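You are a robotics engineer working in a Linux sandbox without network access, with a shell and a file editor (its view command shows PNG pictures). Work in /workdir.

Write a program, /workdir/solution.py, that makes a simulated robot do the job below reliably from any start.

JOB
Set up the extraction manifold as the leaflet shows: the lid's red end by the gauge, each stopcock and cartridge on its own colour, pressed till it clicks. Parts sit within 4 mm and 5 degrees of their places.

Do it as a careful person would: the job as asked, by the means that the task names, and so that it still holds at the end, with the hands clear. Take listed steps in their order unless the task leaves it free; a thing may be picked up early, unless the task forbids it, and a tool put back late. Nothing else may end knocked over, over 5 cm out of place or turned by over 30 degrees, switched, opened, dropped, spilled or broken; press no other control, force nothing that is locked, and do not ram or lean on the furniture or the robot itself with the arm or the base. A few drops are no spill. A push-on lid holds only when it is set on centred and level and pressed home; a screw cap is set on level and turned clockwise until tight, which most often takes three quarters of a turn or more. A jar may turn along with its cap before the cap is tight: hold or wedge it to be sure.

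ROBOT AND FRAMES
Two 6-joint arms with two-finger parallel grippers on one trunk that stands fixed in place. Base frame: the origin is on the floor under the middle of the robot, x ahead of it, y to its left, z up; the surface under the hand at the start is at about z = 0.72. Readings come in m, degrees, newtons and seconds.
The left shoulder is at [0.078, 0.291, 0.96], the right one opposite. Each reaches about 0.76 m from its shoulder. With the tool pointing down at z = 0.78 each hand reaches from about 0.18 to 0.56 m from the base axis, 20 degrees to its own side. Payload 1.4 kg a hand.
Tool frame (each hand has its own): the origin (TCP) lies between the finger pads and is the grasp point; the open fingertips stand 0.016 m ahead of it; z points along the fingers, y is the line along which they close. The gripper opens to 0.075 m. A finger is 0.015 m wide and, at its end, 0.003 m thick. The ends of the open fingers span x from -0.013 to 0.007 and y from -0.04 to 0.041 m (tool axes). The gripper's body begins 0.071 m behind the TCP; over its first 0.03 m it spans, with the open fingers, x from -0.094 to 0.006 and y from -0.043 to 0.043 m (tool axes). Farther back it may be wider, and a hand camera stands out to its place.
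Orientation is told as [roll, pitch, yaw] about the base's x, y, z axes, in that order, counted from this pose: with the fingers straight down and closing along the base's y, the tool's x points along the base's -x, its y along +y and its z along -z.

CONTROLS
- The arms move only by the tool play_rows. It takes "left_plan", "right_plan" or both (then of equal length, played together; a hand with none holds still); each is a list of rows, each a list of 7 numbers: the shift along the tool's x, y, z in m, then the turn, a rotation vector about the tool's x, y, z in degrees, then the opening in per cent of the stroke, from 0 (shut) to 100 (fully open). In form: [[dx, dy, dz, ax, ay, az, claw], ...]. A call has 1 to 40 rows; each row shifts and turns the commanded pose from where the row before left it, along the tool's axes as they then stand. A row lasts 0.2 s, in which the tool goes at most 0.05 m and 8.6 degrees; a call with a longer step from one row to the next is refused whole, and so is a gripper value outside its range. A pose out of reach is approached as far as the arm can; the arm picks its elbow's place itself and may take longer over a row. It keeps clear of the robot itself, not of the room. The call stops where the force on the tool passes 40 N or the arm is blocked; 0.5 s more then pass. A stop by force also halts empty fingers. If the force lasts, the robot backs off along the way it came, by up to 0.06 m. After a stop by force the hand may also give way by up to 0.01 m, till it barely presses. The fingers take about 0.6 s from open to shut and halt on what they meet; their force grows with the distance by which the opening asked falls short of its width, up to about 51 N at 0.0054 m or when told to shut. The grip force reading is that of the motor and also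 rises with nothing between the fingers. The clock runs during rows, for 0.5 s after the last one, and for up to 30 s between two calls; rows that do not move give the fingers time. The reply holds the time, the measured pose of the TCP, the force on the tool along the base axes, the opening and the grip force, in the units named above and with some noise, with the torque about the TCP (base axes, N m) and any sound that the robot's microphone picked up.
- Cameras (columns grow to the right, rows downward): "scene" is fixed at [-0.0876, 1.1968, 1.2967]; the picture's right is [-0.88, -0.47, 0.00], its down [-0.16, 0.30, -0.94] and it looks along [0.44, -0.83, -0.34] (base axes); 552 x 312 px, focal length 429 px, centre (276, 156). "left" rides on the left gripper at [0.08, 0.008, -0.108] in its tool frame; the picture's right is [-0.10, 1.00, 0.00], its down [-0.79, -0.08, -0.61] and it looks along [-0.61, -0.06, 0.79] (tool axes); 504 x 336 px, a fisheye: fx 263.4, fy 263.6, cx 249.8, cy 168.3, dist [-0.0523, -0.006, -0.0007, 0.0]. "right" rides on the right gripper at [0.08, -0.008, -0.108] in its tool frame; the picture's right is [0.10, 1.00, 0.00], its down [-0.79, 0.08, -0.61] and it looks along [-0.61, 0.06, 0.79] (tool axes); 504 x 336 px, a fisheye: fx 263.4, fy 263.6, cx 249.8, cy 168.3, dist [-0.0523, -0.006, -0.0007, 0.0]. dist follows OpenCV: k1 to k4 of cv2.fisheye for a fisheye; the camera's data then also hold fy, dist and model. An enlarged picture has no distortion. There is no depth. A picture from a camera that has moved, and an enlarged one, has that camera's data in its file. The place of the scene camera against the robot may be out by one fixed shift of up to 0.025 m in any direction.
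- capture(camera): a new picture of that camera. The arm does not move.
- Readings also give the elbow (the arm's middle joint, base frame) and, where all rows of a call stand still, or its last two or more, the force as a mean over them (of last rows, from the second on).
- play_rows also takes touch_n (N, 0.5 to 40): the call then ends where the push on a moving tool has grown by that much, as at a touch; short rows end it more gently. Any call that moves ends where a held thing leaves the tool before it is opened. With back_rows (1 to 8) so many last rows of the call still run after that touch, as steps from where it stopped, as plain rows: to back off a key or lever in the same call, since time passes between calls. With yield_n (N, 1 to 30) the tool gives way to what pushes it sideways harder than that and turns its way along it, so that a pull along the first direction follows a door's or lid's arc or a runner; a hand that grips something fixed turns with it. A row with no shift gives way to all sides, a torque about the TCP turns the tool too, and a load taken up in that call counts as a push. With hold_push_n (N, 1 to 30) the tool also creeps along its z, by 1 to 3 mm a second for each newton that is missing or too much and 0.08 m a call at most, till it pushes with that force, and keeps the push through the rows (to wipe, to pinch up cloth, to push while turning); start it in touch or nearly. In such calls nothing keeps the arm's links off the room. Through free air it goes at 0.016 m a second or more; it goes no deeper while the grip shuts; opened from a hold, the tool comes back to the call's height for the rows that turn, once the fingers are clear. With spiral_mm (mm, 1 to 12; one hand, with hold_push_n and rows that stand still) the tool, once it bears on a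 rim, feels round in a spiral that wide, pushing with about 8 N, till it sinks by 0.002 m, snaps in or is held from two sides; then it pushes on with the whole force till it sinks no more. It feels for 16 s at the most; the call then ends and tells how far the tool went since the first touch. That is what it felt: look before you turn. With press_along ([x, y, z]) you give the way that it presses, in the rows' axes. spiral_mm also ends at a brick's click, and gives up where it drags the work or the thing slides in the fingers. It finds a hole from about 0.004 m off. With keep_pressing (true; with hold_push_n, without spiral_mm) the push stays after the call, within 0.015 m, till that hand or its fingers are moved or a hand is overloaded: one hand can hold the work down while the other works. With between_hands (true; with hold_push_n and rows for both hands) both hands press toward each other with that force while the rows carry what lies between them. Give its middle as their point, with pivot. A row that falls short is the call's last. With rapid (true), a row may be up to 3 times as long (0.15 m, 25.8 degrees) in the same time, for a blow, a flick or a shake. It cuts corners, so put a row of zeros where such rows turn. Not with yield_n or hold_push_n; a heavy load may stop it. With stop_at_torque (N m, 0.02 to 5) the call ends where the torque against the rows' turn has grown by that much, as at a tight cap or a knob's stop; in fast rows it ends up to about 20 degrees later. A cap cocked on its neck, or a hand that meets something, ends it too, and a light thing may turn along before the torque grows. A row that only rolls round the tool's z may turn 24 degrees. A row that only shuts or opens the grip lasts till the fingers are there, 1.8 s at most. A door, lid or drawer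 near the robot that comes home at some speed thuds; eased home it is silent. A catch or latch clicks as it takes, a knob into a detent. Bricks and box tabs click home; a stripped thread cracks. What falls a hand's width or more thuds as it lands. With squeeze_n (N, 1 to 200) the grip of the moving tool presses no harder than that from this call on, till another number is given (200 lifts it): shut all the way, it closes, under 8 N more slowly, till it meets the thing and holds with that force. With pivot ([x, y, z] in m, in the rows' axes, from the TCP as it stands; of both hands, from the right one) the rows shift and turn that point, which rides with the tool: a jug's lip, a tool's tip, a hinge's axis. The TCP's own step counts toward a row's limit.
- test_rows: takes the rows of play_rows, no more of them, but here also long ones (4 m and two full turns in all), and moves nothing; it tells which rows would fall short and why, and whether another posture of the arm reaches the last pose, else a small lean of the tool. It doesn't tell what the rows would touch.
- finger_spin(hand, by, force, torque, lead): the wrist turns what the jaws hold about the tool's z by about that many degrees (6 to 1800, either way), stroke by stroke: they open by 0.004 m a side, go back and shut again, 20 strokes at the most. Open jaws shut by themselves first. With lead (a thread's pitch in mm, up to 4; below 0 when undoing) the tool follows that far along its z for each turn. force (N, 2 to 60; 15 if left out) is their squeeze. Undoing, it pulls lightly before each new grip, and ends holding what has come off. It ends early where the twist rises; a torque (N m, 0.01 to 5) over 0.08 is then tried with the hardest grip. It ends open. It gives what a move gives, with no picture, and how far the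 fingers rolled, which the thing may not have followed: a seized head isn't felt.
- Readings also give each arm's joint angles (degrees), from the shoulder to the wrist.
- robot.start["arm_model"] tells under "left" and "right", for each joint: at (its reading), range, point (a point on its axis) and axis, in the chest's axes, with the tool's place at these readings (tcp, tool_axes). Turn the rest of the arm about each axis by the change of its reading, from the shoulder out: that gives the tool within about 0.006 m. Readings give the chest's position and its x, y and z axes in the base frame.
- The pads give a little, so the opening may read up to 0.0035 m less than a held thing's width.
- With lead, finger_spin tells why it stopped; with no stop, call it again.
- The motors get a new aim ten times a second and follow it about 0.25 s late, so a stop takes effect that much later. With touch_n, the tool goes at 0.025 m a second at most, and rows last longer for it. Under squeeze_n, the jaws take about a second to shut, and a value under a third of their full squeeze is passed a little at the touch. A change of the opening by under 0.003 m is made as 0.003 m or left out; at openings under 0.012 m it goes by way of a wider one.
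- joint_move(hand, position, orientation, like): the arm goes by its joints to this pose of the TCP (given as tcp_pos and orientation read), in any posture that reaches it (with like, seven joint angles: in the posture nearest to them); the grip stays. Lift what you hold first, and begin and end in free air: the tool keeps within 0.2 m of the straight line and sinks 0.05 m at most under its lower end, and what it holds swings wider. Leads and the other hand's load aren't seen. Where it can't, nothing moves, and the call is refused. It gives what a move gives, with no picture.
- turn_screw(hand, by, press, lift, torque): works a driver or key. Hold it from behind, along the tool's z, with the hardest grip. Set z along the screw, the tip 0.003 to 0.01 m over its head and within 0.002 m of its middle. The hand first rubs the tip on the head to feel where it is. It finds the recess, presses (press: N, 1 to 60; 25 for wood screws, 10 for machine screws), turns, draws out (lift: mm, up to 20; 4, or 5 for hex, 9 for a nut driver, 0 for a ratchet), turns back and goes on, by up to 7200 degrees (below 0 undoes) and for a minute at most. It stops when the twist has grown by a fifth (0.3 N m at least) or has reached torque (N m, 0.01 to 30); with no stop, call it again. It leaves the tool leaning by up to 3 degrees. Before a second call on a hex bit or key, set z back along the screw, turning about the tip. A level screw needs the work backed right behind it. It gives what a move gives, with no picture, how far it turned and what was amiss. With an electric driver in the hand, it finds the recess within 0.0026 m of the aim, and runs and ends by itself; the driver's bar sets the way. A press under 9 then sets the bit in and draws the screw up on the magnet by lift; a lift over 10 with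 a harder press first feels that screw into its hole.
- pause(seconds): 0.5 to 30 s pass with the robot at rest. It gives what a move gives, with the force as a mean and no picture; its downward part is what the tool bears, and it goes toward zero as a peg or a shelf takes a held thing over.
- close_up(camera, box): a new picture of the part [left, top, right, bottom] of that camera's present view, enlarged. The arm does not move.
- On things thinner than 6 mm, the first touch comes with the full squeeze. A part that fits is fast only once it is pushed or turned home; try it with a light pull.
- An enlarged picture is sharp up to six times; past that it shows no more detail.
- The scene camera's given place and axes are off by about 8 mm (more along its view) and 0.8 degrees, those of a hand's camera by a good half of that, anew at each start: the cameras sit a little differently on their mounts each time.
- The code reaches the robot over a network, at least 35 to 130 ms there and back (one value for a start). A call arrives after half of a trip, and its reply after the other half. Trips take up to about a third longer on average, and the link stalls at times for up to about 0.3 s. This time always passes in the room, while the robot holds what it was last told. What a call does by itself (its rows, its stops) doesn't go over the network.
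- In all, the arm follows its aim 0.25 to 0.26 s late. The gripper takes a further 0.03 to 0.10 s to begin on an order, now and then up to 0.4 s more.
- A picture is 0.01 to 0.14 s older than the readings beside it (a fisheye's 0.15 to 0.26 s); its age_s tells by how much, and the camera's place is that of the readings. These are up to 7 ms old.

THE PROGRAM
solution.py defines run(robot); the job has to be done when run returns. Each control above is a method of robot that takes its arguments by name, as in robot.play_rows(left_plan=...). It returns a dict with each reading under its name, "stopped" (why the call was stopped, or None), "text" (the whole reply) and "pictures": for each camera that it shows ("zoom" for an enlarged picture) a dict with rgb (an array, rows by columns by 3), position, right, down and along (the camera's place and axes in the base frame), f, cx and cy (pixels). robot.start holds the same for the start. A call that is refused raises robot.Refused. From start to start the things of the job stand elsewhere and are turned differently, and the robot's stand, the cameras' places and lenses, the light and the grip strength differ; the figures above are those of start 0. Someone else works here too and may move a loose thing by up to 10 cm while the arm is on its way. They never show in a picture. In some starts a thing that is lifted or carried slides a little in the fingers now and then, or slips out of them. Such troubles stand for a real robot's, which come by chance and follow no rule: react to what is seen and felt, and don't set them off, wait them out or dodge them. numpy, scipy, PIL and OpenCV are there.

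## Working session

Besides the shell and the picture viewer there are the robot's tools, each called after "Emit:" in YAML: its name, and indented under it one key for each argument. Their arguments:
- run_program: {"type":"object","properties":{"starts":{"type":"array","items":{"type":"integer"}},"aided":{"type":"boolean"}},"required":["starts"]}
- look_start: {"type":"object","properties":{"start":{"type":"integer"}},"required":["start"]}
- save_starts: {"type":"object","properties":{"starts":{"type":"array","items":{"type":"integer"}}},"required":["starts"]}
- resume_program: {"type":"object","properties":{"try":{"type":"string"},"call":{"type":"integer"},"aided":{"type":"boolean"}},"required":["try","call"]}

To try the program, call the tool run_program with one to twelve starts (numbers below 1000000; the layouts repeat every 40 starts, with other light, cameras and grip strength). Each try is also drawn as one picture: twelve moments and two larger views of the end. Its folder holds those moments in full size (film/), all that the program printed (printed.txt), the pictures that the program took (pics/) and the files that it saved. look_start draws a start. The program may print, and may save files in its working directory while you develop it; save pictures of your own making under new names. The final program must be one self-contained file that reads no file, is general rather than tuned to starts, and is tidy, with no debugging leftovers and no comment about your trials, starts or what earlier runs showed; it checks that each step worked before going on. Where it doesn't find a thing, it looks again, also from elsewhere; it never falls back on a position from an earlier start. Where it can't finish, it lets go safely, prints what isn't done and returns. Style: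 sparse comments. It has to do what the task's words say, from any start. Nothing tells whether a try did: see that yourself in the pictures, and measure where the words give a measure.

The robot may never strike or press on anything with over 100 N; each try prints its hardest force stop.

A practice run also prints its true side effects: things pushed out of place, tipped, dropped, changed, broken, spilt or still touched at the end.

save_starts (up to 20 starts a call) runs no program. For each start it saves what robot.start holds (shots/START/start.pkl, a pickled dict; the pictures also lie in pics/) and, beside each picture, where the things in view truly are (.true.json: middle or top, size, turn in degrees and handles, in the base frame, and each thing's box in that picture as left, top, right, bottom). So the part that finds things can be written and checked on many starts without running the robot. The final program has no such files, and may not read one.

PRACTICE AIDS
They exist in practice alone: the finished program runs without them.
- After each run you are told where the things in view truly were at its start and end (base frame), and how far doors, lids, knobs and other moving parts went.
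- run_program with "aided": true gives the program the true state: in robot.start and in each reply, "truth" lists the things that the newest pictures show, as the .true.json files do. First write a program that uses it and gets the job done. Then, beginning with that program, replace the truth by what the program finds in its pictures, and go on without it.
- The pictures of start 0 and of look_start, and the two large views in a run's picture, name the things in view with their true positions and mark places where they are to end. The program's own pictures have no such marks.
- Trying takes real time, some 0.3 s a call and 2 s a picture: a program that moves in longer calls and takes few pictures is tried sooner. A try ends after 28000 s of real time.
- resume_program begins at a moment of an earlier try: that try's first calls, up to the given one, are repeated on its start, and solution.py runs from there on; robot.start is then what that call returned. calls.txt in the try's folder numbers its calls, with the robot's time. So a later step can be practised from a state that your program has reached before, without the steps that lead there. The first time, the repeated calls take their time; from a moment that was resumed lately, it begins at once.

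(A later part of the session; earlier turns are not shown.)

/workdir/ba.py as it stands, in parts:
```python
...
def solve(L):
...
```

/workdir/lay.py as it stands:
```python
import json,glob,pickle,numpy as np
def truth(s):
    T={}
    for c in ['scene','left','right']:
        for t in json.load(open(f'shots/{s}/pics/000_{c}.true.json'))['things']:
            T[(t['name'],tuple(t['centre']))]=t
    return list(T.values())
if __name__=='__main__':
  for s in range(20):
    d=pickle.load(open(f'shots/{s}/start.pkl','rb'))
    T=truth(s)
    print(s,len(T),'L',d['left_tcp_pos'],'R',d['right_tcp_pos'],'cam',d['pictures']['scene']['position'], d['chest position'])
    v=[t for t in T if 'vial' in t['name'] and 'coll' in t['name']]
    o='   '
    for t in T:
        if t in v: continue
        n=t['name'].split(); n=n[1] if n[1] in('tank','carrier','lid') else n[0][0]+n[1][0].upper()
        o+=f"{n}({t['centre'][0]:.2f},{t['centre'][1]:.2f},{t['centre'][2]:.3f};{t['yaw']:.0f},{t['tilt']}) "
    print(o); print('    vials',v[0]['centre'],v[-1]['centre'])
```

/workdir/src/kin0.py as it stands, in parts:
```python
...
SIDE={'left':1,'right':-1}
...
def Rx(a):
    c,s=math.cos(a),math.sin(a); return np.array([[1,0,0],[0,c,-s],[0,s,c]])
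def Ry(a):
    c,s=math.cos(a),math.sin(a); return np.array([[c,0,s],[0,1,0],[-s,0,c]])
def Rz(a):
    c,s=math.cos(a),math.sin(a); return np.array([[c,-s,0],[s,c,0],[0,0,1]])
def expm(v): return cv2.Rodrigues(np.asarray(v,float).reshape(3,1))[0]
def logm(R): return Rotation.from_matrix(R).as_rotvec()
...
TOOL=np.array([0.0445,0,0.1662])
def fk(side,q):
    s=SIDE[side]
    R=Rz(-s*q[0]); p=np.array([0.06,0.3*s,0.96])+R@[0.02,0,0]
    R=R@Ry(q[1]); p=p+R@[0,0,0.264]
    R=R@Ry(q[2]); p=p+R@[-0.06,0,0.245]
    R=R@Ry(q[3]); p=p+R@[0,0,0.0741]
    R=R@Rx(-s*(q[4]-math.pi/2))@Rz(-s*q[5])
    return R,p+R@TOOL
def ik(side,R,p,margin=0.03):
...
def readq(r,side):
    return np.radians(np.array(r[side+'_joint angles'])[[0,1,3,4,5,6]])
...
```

View /workdir/v/a.png

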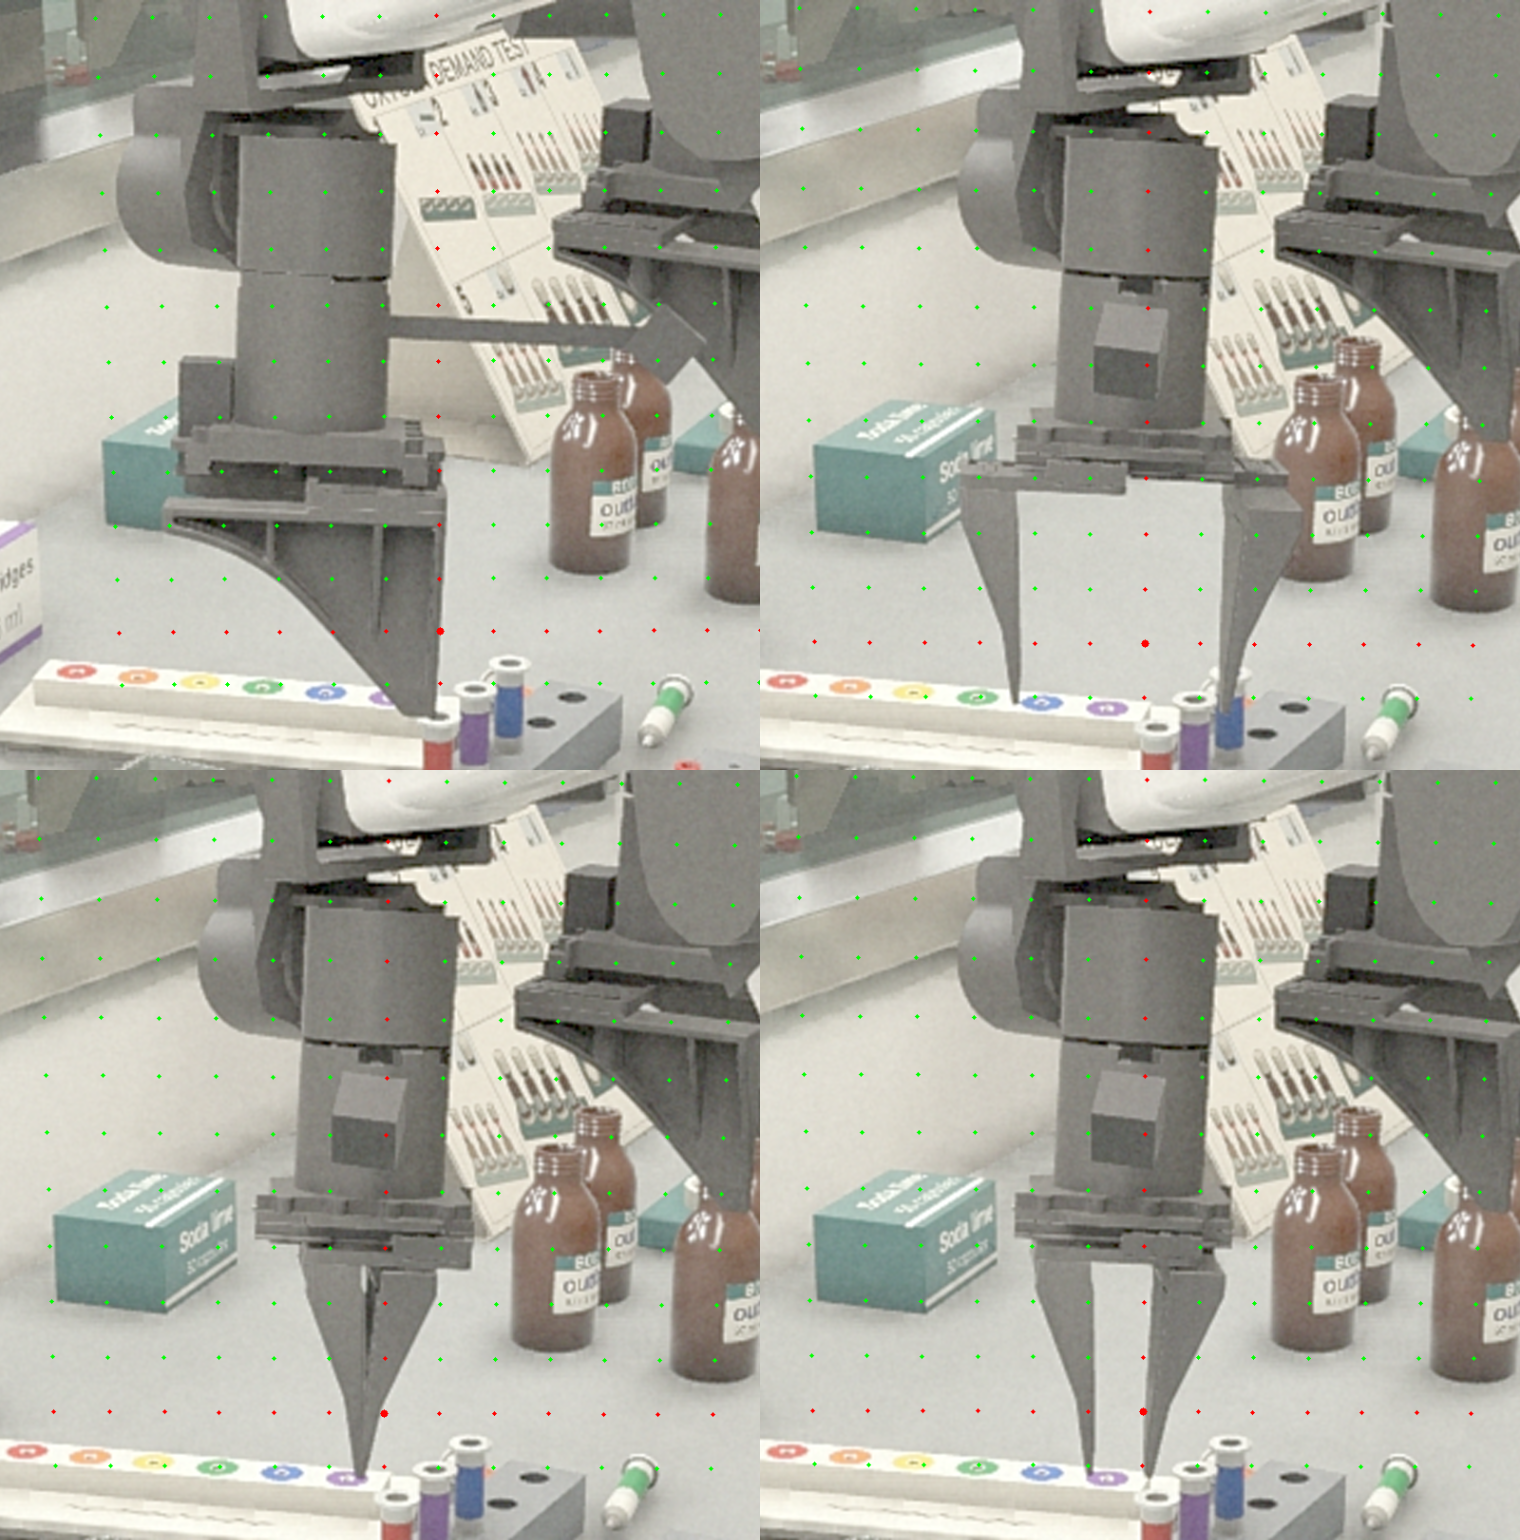

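```bash
cd /workdir
cat > t8.py <<'EOF'
import sys; sys.path.insert(0,'src')
from kin0 import *
from scipy.optimize import least_squares
np.set_printoptions(precision=5,suppress=True,linewidth=200)
L=pickle.load(open('runs/004_start0/log.pkl','rb'))
def fk2(side,q,x):
    s=SIDE[side]
    R=Rz(-s*q[0]); p=np.array([0.06,0.3*s,0.96+x[0]])+R@[0.02+x[1],0,0]
    R=R@Ry(q[1]); p=p+R@[0,0,0.264+x[2]]
    R=R@Ry(q[2]); p=p+R@[-0.06+x[3],0,0.245+x[4]]
    R=R@Ry(q[3]); p=p+R@[x[10],x[11],0.0741+x[5]]
    R=R@Rx(-s*(q[4]-math.pi/2)); p=p+R@[x[8],x[9],0];R=R@Rz(-s*q[5])
    return R,p+R@(TOOL+[x[6],x[12],x[7]])
def res(x): return np.r_[np.concatenate([fk2(l['side'],readq(l['r'],l['side']),x)[1]-l['r'][l['side']+'_tcp_pos'] for l in L]),x*0.01]
r=least_squares(res,np.zeros(13)); print(r.x*1e3,res(np.zeros(13))[:-13].std(),r.fun[:-13].std())
# survey design
rng=np.random.default_rng(3)
def cand(y):
    while True:
        tgt=np.array([rng.uniform(.38,.56),y,.73])
        pc=np.array([rng.uniform(.22,.52),y+rng.uniform(-.13,.13),rng.uniform(1.0,1.1)])
        al=tgt-pc; al/=np.linalg.norm(al)
        x=np.cross(al,rng.normal(size=3)); x/=np.linalg.norm(x)
        R=np.c_[np.cross(x,al),x,al]@Ry(0.38)
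        p=pc-R@[0.08,0,-0.108]; q=ik('left',R,p,0.12)
        if q is not None and p[2]>.93 and p[0]<.56 and R[2,2]<-.55 and (p+R@[-.094,0,-.052])[2]>.93: return q
ys=[.0,.04,.1,.16,.22,.28,.34,.40,.46,.52]
C=[[cand(y) for _ in range(150)] for y in ys]
def Jac(q):
    def f(x):
        R,p=fk('left',q+x[:6]); return R@expm(x[6:9]),p+R@(np.array([.08,0,-.108])+x[9:12])
    R0,p0=f(np.zeros(12)); J=[]
    for i in range(12):
        R,p=f(np.eye(12)[i]*1e-5); J.append(np.r_[logm(R@R0.T)/.002,(p-p0)/.0007]/1e-5)
    return np.array(J).T
JJ=[[Jac(q) for q in c] for c in C]; P0=np.diag([1/.02**2]*6+[1/.01**2]*3+[1/.005**2]*3)
T=np.concatenate([JJ[i][j] for i in range(10) for j in range(5)])
def cost(ix):
    J=np.concatenate([JJ[i][j] for i,j in enumerate(ix)])
    G=np.concatenate([np.block([[np.eye(3)/.002,np.zeros((3,3))],[-np.cross(np.eye(3),-(fk('left',C[i][j])[1]))/.0007,np.eye(3)/.0007]]) for i,j in enumerate(ix)])
    H=J.T@J-J.T@G@np.linalg.solve(G.T@G,G.T@J)*0.9+P0
    t=sum(np.linalg.norm(logm(fk('left',C[i][ix[i]])[0].T@fk('left',C[i+1][ix[i+1]])[0])) for i in range(9))
    return np.trace(np.linalg.solve(H,T.T@T))/len(T)+0.06*t,t
best=None
for tr in range(3):
    ix=list(rng.integers(150,size=10))
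    for it in range(3):
        for i in range(10):
            ix[i]=min(rng.choice(150,60,replace=False).tolist()+[ix[i]],key=lambda j:cost(ix[:i]+[j]+ix[i+1:])[0])
    print(cost(ix))
    if best is None or cost(ix)<cost(best): best=ix
for i,j in enumerate(best): print(np.round(np.degrees(C[i][j])).astype(int).tolist(),fk('left',C[i][j])[1].round(2))
EOF
time python3 t8.py
```

```text
[ 0.02158 -0.09567  0.12259 -0.0965   0.03013  0.12373 -0.48878  0.05703  0.01729 -0.00003  0.01734 -0.05425  0.03577] 0.0003413933391643639 0.0002168737316709947
(np.float64(0.7748281560891612), np.float64(5.41074893210349))
(np.float64(0.7746178309348533), np.float64(5.2060794739102505))
(np.float64(0.8962033065755273), np.float64(6.389087306196211))
[57, 48, 48, 80, 122, 31] [ 0.36 -0.03  0.94]
[50, 37, 66, 71, 115, 23] [0.37 0.02 0.94]
[57, -10, 141, 19, 134, -69] [0.33 0.16 0.96]
[23, 18, 92, 54, 99, -104] [0.48 0.2  0.96]
[45, 25, 96, 60, 130, -107] [0.43 0.13 0.95]
[-29, -25, 145, 39, 60, 106] [0.32 0.31 0.95]
[-28, 6, 116, 37, 61, 108] [0.44 0.37 0.96]
[-41, 19, 99, 55, 55, 90] [0.43 0.45 0.96]
[-67, 1, 132, 37, 35, 57] [0.3  0.46 0.96]
[-70, -12, 138, 33, 38, 70] [0.29 0.47 0.98]
real	0m9.226s
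user	0m9.224s
sys	0m0.108s
```

Emit:
save_starts:
  starts: [40,48]

```text
shots/40: start.pkl, pics/000_scene.true.json, pics/000_right.true.json, pics/000_left.true.json
shots/48: start.pkl, pics/000_scene.true.json, pics/000_right.true.json, pics/000_left.true.json
```

```bash
cd /workdir; python3 -c "
from lay import *
for s in (0,40,8,48):
    d=pickle.load(open(f'shots/{s}/start.pkl','rb')); T=truth(s); print(s,d['left_tcp_pos'],d['pictures']['scene']['position'],d['pictures']['left']['f'],d['pictures']['left']['rgb'].shape,[(t['centre'],t['yaw']) for t in T[:2]+T[8:11]])
"
```

```text
0 [0.2898, 0.1637, 0.9781] [-0.0876  1.1968  1.2967] 263.4 (336, 504, 3) [([0.518, 0.132, 0.779], 0.0), ([0.533, 0.354, 0.753], -98.0), ([0.638, -0.128, 0.736], 140.0), ([0.407, -0.112, 0.728], -39.0), ([0.329, 0.094, 0.728], -88.0)]
40 [0.3001, 0.1413, 1.0167] [-0.0712  0.8116  1.2271] 263.4 (336, 504, 3) [([0.518, 0.132, 0.779], 0.0), ([0.533, 0.354, 0.753], -98.0), ([0.638, -0.128, 0.736], 140.0), ([0.407, -0.112, 0.728], -39.0), ([0.329, 0.094, 0.728], -88.0)]
8 [0.2727, 0.0269, 0.9801] [0.2237 0.8904 1.1006] 263.4 (336, 504, 3) [([0.597, -0.048, 0.779], 94.0), ([0.56, 0.324, 0.753], 16.0), ([0.7, -0.388, 0.736], -85.0), ([0.368, -0.349, 0.728], -34.0), ([0.383, -0.158, 0.728], -61.0)]
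48 [0.2736, 0.0185, 0.9806] [0.2729 0.884  1.1738] 263.4 (336, 504, 3) [([0.597, -0.048, 0.779], 94.0), ([0.56, 0.324, 0.753], 16.0), ([0.7, -0.388, 0.736], -85.0), ([0.368, -0.349, 0.728], -34.0), ([0.383, -0.158, 0.728], -61.0)]
```

```bash
cd /workdir; cat > src/10_base.py <<'EOF'
"""Sets up the extraction manifold: carrier, vials, lid, stopcocks, cartridges."""
import math
import os
from dataclasses import dataclass, field, replace

os.environ.setdefault("OPENBLAS_NUM_THREADS", "1")

import cv2
import numpy as np

cv2.setNumThreads(1)

DEG = math.pi / 180
EX, EY, EZ = np.eye(3)
TABLE = 0.72
SIDES = {"left": 1, "right": -1}


class Failed(Exception):
    """A step did not work out."""


# ---------------------------------------------------------------- geometry

def norm(v):
    return np.sqrt((np.asarray(v) ** 2).sum(-1))


def unit(v):
    return np.asarray(v) / (norm(v)[..., None] + 1e-12)


def cross(a, b):
    a, b = np.asarray(a), np.asarray(b)
    return np.stack([a[..., 1] * b[..., 2] - a[..., 2] * b[..., 1],
                     a[..., 2] * b[..., 0] - a[..., 0] * b[..., 2],
                     a[..., 0] * b[..., 1] - a[..., 1] * b[..., 0]], -1)


def skew(v):
    return cross(np.eye(3), np.asarray(v)[..., None, :])


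def wrap(angle):
    return (angle + math.pi) % (2 * math.pi) - math.pi


def turn(axis, angle):
    """Rotation about axis 0, 1 or 2; the angle may be an array."""
    i, j = (axis + 1) % 3, (axis + 2) % 3
    R = np.zeros(np.shape(angle) + (3, 3))
    R[..., axis, axis] = 1
    R[..., i, i] = R[..., j, j] = np.cos(angle)
    R[..., j, i] = np.sin(angle)
    R[..., i, j] = -R[..., j, i]
    return R


def rot(vector):
    return cv2.Rodrigues(np.array(vector, float))[0]


def rotvec(R):
    v = np.array([R[2, 1] - R[1, 2], R[0, 2] - R[2, 0], R[1, 0] - R[0, 1]]) / 2
    sine, cosine = norm(v), (np.trace(R) - 1) / 2
    if sine < 1e-4 and cosine < 0:
        return cv2.Rodrigues(np.ascontiguousarray(R))[0].ravel()
    return v * (math.atan2(sine, cosine) / (sine + 1e-15))


def pose(R=None, p=(0, 0, 0)):
    R, p = np.eye(3) if R is None else R, np.asarray(p, float)
    T = np.zeros(np.broadcast_shapes(R.shape[:-2], p.shape[:-1]) + (4, 4))
    T[..., :3, :3], T[..., :3, 3], T[..., 3, 3] = R, p, 1
    return T


def flat(x, y, z, yaw):
    return pose(turn(2, yaw), (x, y, z))


def inv(T):
    R = np.swapaxes(T[..., :3, :3], -1, -2)
    return pose(R, -(R @ T[..., :3, 3:])[..., 0])


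def apply(T, points):
    return np.asarray(points) @ T[:3, :3].T + T[:3, 3]


def shifted(T, shift):
    return pose(T[..., :3, :3], T[..., :3, 3] + shift)


def turned(T, vector, about):
    R = rot(vector)
    return pose(R @ T[:3, :3], about + R @ (T[:3, 3] - about))


def yaw_of(T):
    return math.atan2(T[1, 0], T[0, 0])


def heading(angle):
    return np.array([math.cos(angle), math.sin(angle), 0.0])


def frame_along(z, x_hint):
    z = unit(z)
    x = unit(x_hint - z * (z @ x_hint))
    return np.stack([x, cross(z, x), z], 1)


# -------------------------------------------------------------- kinematics

DOWN = np.diag([-1.0, 1.0, -1.0])
WRIST_TO_TCP = np.array([0.044, 0.0, 0.16626])
UPPER_ARM, FOREARM, WRIST_LINK = 0.26412, (-0.0601, 0.24503), 0.07422
LOW = np.array([-148, -88, 2, -88, 2, -118]) * DEG
HIGH = np.array([173, 118, 175, 88, 178, 118]) * DEG
STIFFNESS = np.array([80, 80, 80, 10, 10, 10.0])
LINK_MASS = np.array([1.4, 1.0, 0.45, 0.4, 0.7])


def shoulder(side):
    return np.array([0.06, 0.3 * SIDES[side], 0.96])


def chain(side, q):
    """Joint origins, joint axes and tool pose; q may be a stack of postures."""
    s, q = SIDES[side], np.asarray(q)
    R1 = turn(2, -s * q[..., 0])
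    R2, R3, R4 = (R1 @ turn(1, q[..., 1:k].sum(-1)) for k in (2, 3, 4))
    R6 = R4 @ turn(0, -s * (q[..., 4] - math.pi / 2)) @ turn(2, -s * q[..., 5])
    p1 = shoulder(side) + 0 * R1[..., 0]
    p2 = p1 + 0.0199 * R1[..., 0]
    p3 = p2 + UPPER_ARM * R2[..., 2]
    p4 = p3 + FOREARM[0] * R3[..., 0] + FOREARM[1] * R3[..., 2]
    p5 = p4 + WRIST_LINK * R4[..., 2]
    origins = np.stack([p1, p2, p3, p4, p5, p5], -2)
    axes = np.stack([-s * R1[..., 2], R1[..., 1], R1[..., 1], R1[..., 1],
                     -s * R4[..., 0], -s * R6[..., 2]], -2)
    return origins, axes, pose(R6, p5 + R6 @ WRIST_TO_TCP)


def fk(side, q):
    return chain(side, q)[2]


def ik(side, T):
    """Joint angles for tool poses, and their slack (rad) to limits and singular postures."""
    s, R = SIDES[side], T[..., :3, :3]
    w = T[..., :3, 3] - R @ WRIST_TO_TCP - shoulder(side)
    azimuth = np.arctan2(w[..., 1], w[..., 0])
    L = turn(2, -azimuth) @ R
    lean = -np.arcsin(np.clip(L[..., 1, 2], -1, 1))
    pitch = np.arctan2(L[..., 0, 2], L[..., 2, 2]) % (2 * math.pi)
    M = turn(0, -lean) @ turn(1, -pitch) @ L
    r = np.hypot(w[..., 0], w[..., 1]) - 0.0199 - WRIST_LINK * np.sin(pitch)
    z = w[..., 2] - WRIST_LINK * np.cos(pitch)
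    fore = math.hypot(*FOREARM)
    c = (r * r + z * z - UPPER_ARM ** 2 - fore ** 2) / (2 * UPPER_ARM * fore)
    bend = np.arccos(np.clip(c, -1, 1))
    q2 = np.arctan2(r, z) - np.arctan2(fore * np.sin(bend), UPPER_ARM + fore * np.cos(bend))
    q3 = bend + math.atan2(-FOREARM[0], FOREARM[1])
    q = np.stack([-s * azimuth, q2, q3, pitch - q2 - q3, math.pi / 2 - s * lean,
                  -s * np.arctan2(M[..., 1, 0], M[..., 0, 0])], -1)
    slack = np.minimum(np.minimum(q - LOW, HIGH - q).min(-1), 72 * DEG - abs(lean))
    return q, np.minimum(slack, (bend - 12 * DEG) / 2 - np.maximum(c - 1, 0))


def jacobian(side, q, point=None):
    """Rows: velocity of the point (the TCP by default), then angular velocity."""
    origins, axes, T = chain(side, q)
    point = T[..., :3, 3] if point is None else point
    return np.swapaxes(np.concatenate([cross(axes, point[..., None, :] - origins), axes], -1), -1, -2)


def gravity_torque(side, q):
    origins, axes, T = chain(side, q)
    wrist, ahead = origins[..., 4, :], T[..., :3, 2]
    centres = np.stack([(origins[..., k, :] + origins[..., k + 1, :]) / 2 for k in (1, 2, 3)]
                       + [wrist + 0.02 * ahead, wrist + 0.075 * ahead + 0.005 * T[..., :3, 0]], -2)
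    borne = LINK_MASS * (np.arange(1, 6) >= np.arange(6)[:, None])
    lever = borne @ centres - borne.sum(1)[:, None] * origins
    return (cross(lever, -9.81 * EZ) * axes).sum(-1)


EOF
cat > src/20_arm.py <<'EOF'
# ------------------------------------------------------------------ the arms

SAG = np.array([0, 0.05, 0.07, 0.2, 0.3, 0]) * DEG
LASH = np.array([0.12, 0.05, 0.03, 0.07, 0.1, 0.16]) * DEG
LOADED_LASH = np.array([0, 0.04, 0.0, 0.13, 0.08, 0.07]) * DEG
DRAG = np.array([0.33, 0.3, 0.4, 0.6, 0.8, 0.7]) * DEG
DRAG_PER_NM = np.array([0, 0.11, 0.11, 0.45, 0.3, 0]) * DEG
STROKE = 0.075


def read_pose(reply, side):
    roll, pitch, yaw = np.array(reply[side + "_orientation"]) * DEG
    return pose(turn(2, yaw) @ turn(1, pitch) @ turn(0, roll) @ DOWN, reply[side + "_tcp_pos"])


class Arm:
    """One soft arm. Callers deal in true poses; offsets, sag and friction are made up for here."""

    def __init__(self, robot, side):
        self.robot, self.side = robot, side
        self.offset = np.zeros(6)
        self.claw, self.weight, self.way = 100.0, 0.0, np.zeros(6)
        self.held = self.grasp = None
        # Lag of each joint behind its command: (drag + drag per N m * load) * way + bias.
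        self.lag = np.stack([DRAG, DRAG_PER_NM, np.zeros(6)], 1)
        self.lag_cov = np.array([np.diag([0.25 * DEG, 0.3 * k + 1e-6, 0.3 * DEG]) ** 2 for k in DRAG_PER_NM])
        self.read(robot.start)
        self.resync()
        picture = robot.start["pictures"][side]
        self.mount = inv(read_pose(robot.start, side)) @ picture_pose(picture)

    def read(self, reply):
        self.reply, side = reply, self.side
        q = np.array(reply[side + "_joint angles"])[[0, 1, 3, 4, 5, 6]] * DEG
        J = jacobian(side, q)[:3]
        miss = np.array(reply[side + "_tcp_pos"]) - fk(side, q)[:3, 3]
        self.motor = q + J.T @ np.linalg.solve(J @ J.T + 0.05 * np.eye(3), miss)
        self.gap = reply[side + "_finger_gap"]
        self.force = np.array(reply.get(side + "_mean force", reply[side + "_ft_force"]))

    def resync(self):
        self.aim = self.motor.copy()
        self.aim_pose = fk(self.side, self.aim)

    def wind(self, q, way):
        """How far the links stand from the motors."""
        torque = gravity_torque(self.side, q)
        return self.offset + SAG * torque + LOADED_LASH * np.tanh(torque / 0.05) - LASH * way

    @property
    def q(self):
        return self.motor + self.wind(self.motor, self.way)

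    @property
    def tool(self):
        return fk(self.side, self.q)

    def _lag_terms(self, q, way):
        load = abs(gravity_torque(self.side, q))
        return np.stack([way, way * load, np.ones_like(load)], -1)

    def lead(self, q, way, push=(0, 0, 0), at=None):
        """How far the command must lie beyond the motors to move this way and push so."""
        J = jacobian(self.side, q, at)[..., :3, :]
        torque = (np.asarray(push) + self.weight * EZ) @ J
        return (self._lag_terms(q, way) * self.lag).sum(-1) + torque / STIFFNESS

    def learn(self, moved):
        terms = self._lag_terms(self.motor, self.way)
        miss = self.aim - self.motor - self.lead(self.motor, self.way)
        for j in np.flatnonzero(moved & (abs(miss) < 1.5 * DEG)):
            self.lag_cov[j][2, 2] += (0.03 * DEG) ** 2
            spread = self.lag_cov[j] @ terms[j]
            gain = spread / (terms[j] @ spread + (0.2 * DEG) ** 2)
            self.lag[j] += gain * miss[j]
            self.lag_cov[j] -= np.outer(gain, spread)

    def rows(self, aims):
        """Rows of play_rows that lead through these commanded joint angles."""
        rows = []
        for aim in aims:
            aim = np.clip(aim, LOW + [0, 0, 14 * DEG, 0, 0, 0], HIGH)
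            step = inv(self.aim_pose) @ fk(self.side, aim)
            parts = int(max(norm(step[:3, 3]) / 0.047, norm(rotvec(step[:3, :3])) / (8.2 * DEG))) + 1
            for k in range(1, parts + 1):
                T = fk(self.side, self.aim + (aim - self.aim) * k / parts)
                step = inv(self.aim_pose) @ T
                rows.append([*step[:3, 3].tolist(), *(rotvec(step[:3, :3]) / DEG).tolist(), self.claw])
                self.aim_pose = T
            self.aim = aim
        return rows

    def aims_for(self, path):
        """Commands that make the links follow these joint angles, one row each."""
        path = np.array(path)
        here, way, ways = self.q, self.way.copy(), []
        for k, q in enumerate(path):
            soon = path[min(k + 2, len(path) - 1)] - here
            way = np.where(abs(soon) > 0.08 * DEG, np.sign(soon), way)
            here = np.where((q - here) * way > 0, q, here)
            ways.append(way)
        ways, self.way = np.array(ways), way
        return path - self.wind(path, ways) + self.lead(path, ways)

    def send(self, aims, **options):
        return play({self: self.rows(aims)}, **options)

    def follow(self, path, free=True, **options):
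        before = self.motor
        stopped = self.send(self.aims_for(path), **options)
        if free and not stopped and not self.weight:
            self.learn((self.motor - before) * self.way > 0.5 * DEG)
        return stopped

    def joint_path(self, goal, start=None, pace=1.0):
        start = self.q if start is None else start
        T = fk(self.side, np.linspace(start, goal, 9))
        steps = inv(T[:-1]) @ T[1:]
        need = max(norm(steps[:, :3, 3]).max() / 0.04, max(norm(rotvec(s[:3, :3])) for s in steps) / (7 * DEG))
        return list(np.linspace(start, goal, int(8 * need / pace) + 2)[1:])

    def line_path(self, goal, step=0.01, start=None):
        start = self.tool if start is None else start
        spin = rotvec(goal[:3, :3] @ start[:3, :3].T)
        shift = goal[:3, 3] - start[:3, 3]
        count = int(max(norm(shift) / step, norm(spin) / (4 * DEG))) + 1
        poses = [pose(rot(spin * t) @ start[:3, :3], start[:3, 3] + shift * t)
                 for t in np.linspace(0, 1, count + 1)[1:]]
        return list(ik(self.side, np.array(poses))[0])


def play(plans, **options):
    """Plays the rows of one or both arms; tells why they were stopped, if they were."""
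    length = max(len(rows) for rows in plans.values())
    for first in range(0, length, 40):
        count = min(40, length - first)
        named = {arm.side + "_plan": (rows[first:] + [[0] * 6 + [arm.claw]] * count)[:count]
                 for arm, rows in plans.items()}
        reply = next(iter(plans)).robot.play_rows(**named, **options)
        for arm in plans:
            arm.read(reply)
            if reply["stopped"]:
                arm.resync()
        if reply["stopped"]:
            return reply["stopped"]
    return None


EOF
cat > src/exp4.py <<'EOF'
import pickle,time
def picture_pose(picture):
    u, _, vt = np.linalg.svd(np.array([picture["right"], picture["down"], picture["along"]]).T)
    return pose(u @ vt, picture["position"])
SURVEY=np.array([[57,48,48,80,122,31],[50,20,100,45,115,-10],[57,-10,141,19,134,-69],[45,25,96,60,130,-107],[23,18,92,54,99,-104],[5,0,100,72,88,-15],[-29,-25,145,39,60,106],[-28,6,116,37,61,108],[-41,19,99,55,55,70],[-50,0,105,68,70,0]])*DEG
def run(robot):
    A={s:Arm(robot,s) for s in SIDES}; log=[]; t0=time.time()
    for s,a in A.items():
        a.read(robot.joint_move(hand=s,position=robot.start[s+'_tcp_pos'],orientation=robot.start[s+'_orientation']))
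        a.aim_pose=read_pose(robot.start,s); a.aim=ik(s,a.aim_pose)[0]
    for k in range(10):
        goals={A['left']:SURVEY[k],A['right']:SURVEY[9-k]}; before={a:a.motor for a in goals}
        st=play({a:a.rows(a.aims_for(a.joint_path(q)+[q])) for a,q in goals.items()})
        for a,q in goals.items():
            err=(a.q-q)/DEG; a.learn((a.motor-before[a])*a.way>0.5*DEG)
            pic=robot.capture(camera=a.side)['pictures'][a.side]
            log.append(dict(side=a.side,pic=pic,motor=a.motor,way=a.way,aim=a.aim,gap=a.gap,err=err,st=st,reply={k:v for k,v in a.reply.items() if k!='pictures'}))
    pickle.dump((log,robot.start),open('survey.pkl','wb'))
    print(round(time.time()-t0),np.array([l['err'] for l in log[8:]]).std(0).round(2))
EOF
cat src/10_base.py src/20_arm.py src/exp4.py > solution.py; python3 -c "
exec(open('solution.py').read())
for q in SURVEY:
    T=fk('left',q); C=T@pose(None,(.08,0,-.108)); al=T[:3,:3]@np.array([-.61,0,.79])*1; al=T[:3,:3]@turn(1,-.38)@EZ; t=C[:3,3]+al*(.73-C[2,3])/al[2]
    print(T[:3,3].round(2),C[:3,3].round(2),t.round(2),abs(ik('left',T)[0]-q).max().round(6),ik('left',T)[1].round(2))
print(skew([1,2,3])@[4,5,6],np.cross([1,2,3],[4,5,6]),gravity_torque('left',SURVEY[3]))
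"
```

```text
[ 0.36 -0.04  0.94] [ 0.24 -0.02  1.01] [ 0.55 -0.    0.73] 0.0 0.14
[0.36 0.07 0.91] [0.26 0.13 0.99] [0.49 0.05 0.73] 0.0 0.65
[0.33 0.15 0.95] [0.26 0.22 1.05] [0.55 0.1  0.73] 0.0 0.49
[0.43 0.13 0.95] [0.44 0.1  1.08] [0.49 0.22 0.73] 0.0 0.19
[0.48 0.2  0.96] [0.49 0.26 1.08] [0.52 0.16 0.73] 0.0 0.24
[0.32 0.28 1.  ] [0.23 0.31 1.09] [0.43 0.24 0.73] 0.0 0.28
[0.32 0.31 0.95] [0.3  0.28 1.08] [0.41 0.28 0.73] 0.0 0.21
[0.44 0.37 0.96] [0.43 0.35 1.09] [0.54 0.34 0.73] 0.0 0.17
[0.42 0.44 0.96] [0.38 0.41 1.09] [0.51 0.4  0.73] 0.0 0.58
[0.27 0.46 0.98] [0.18 0.41 1.08] [0.41 0.48 0.73] 0.0 0.35
[-3.  6. -3.] [-3  6 -3] [ 0.00000000e+00  8.39075887e+00  4.83197252e+00 -1.43662200e-02
 -4.06588583e-01 -7.02473861e-03]
```

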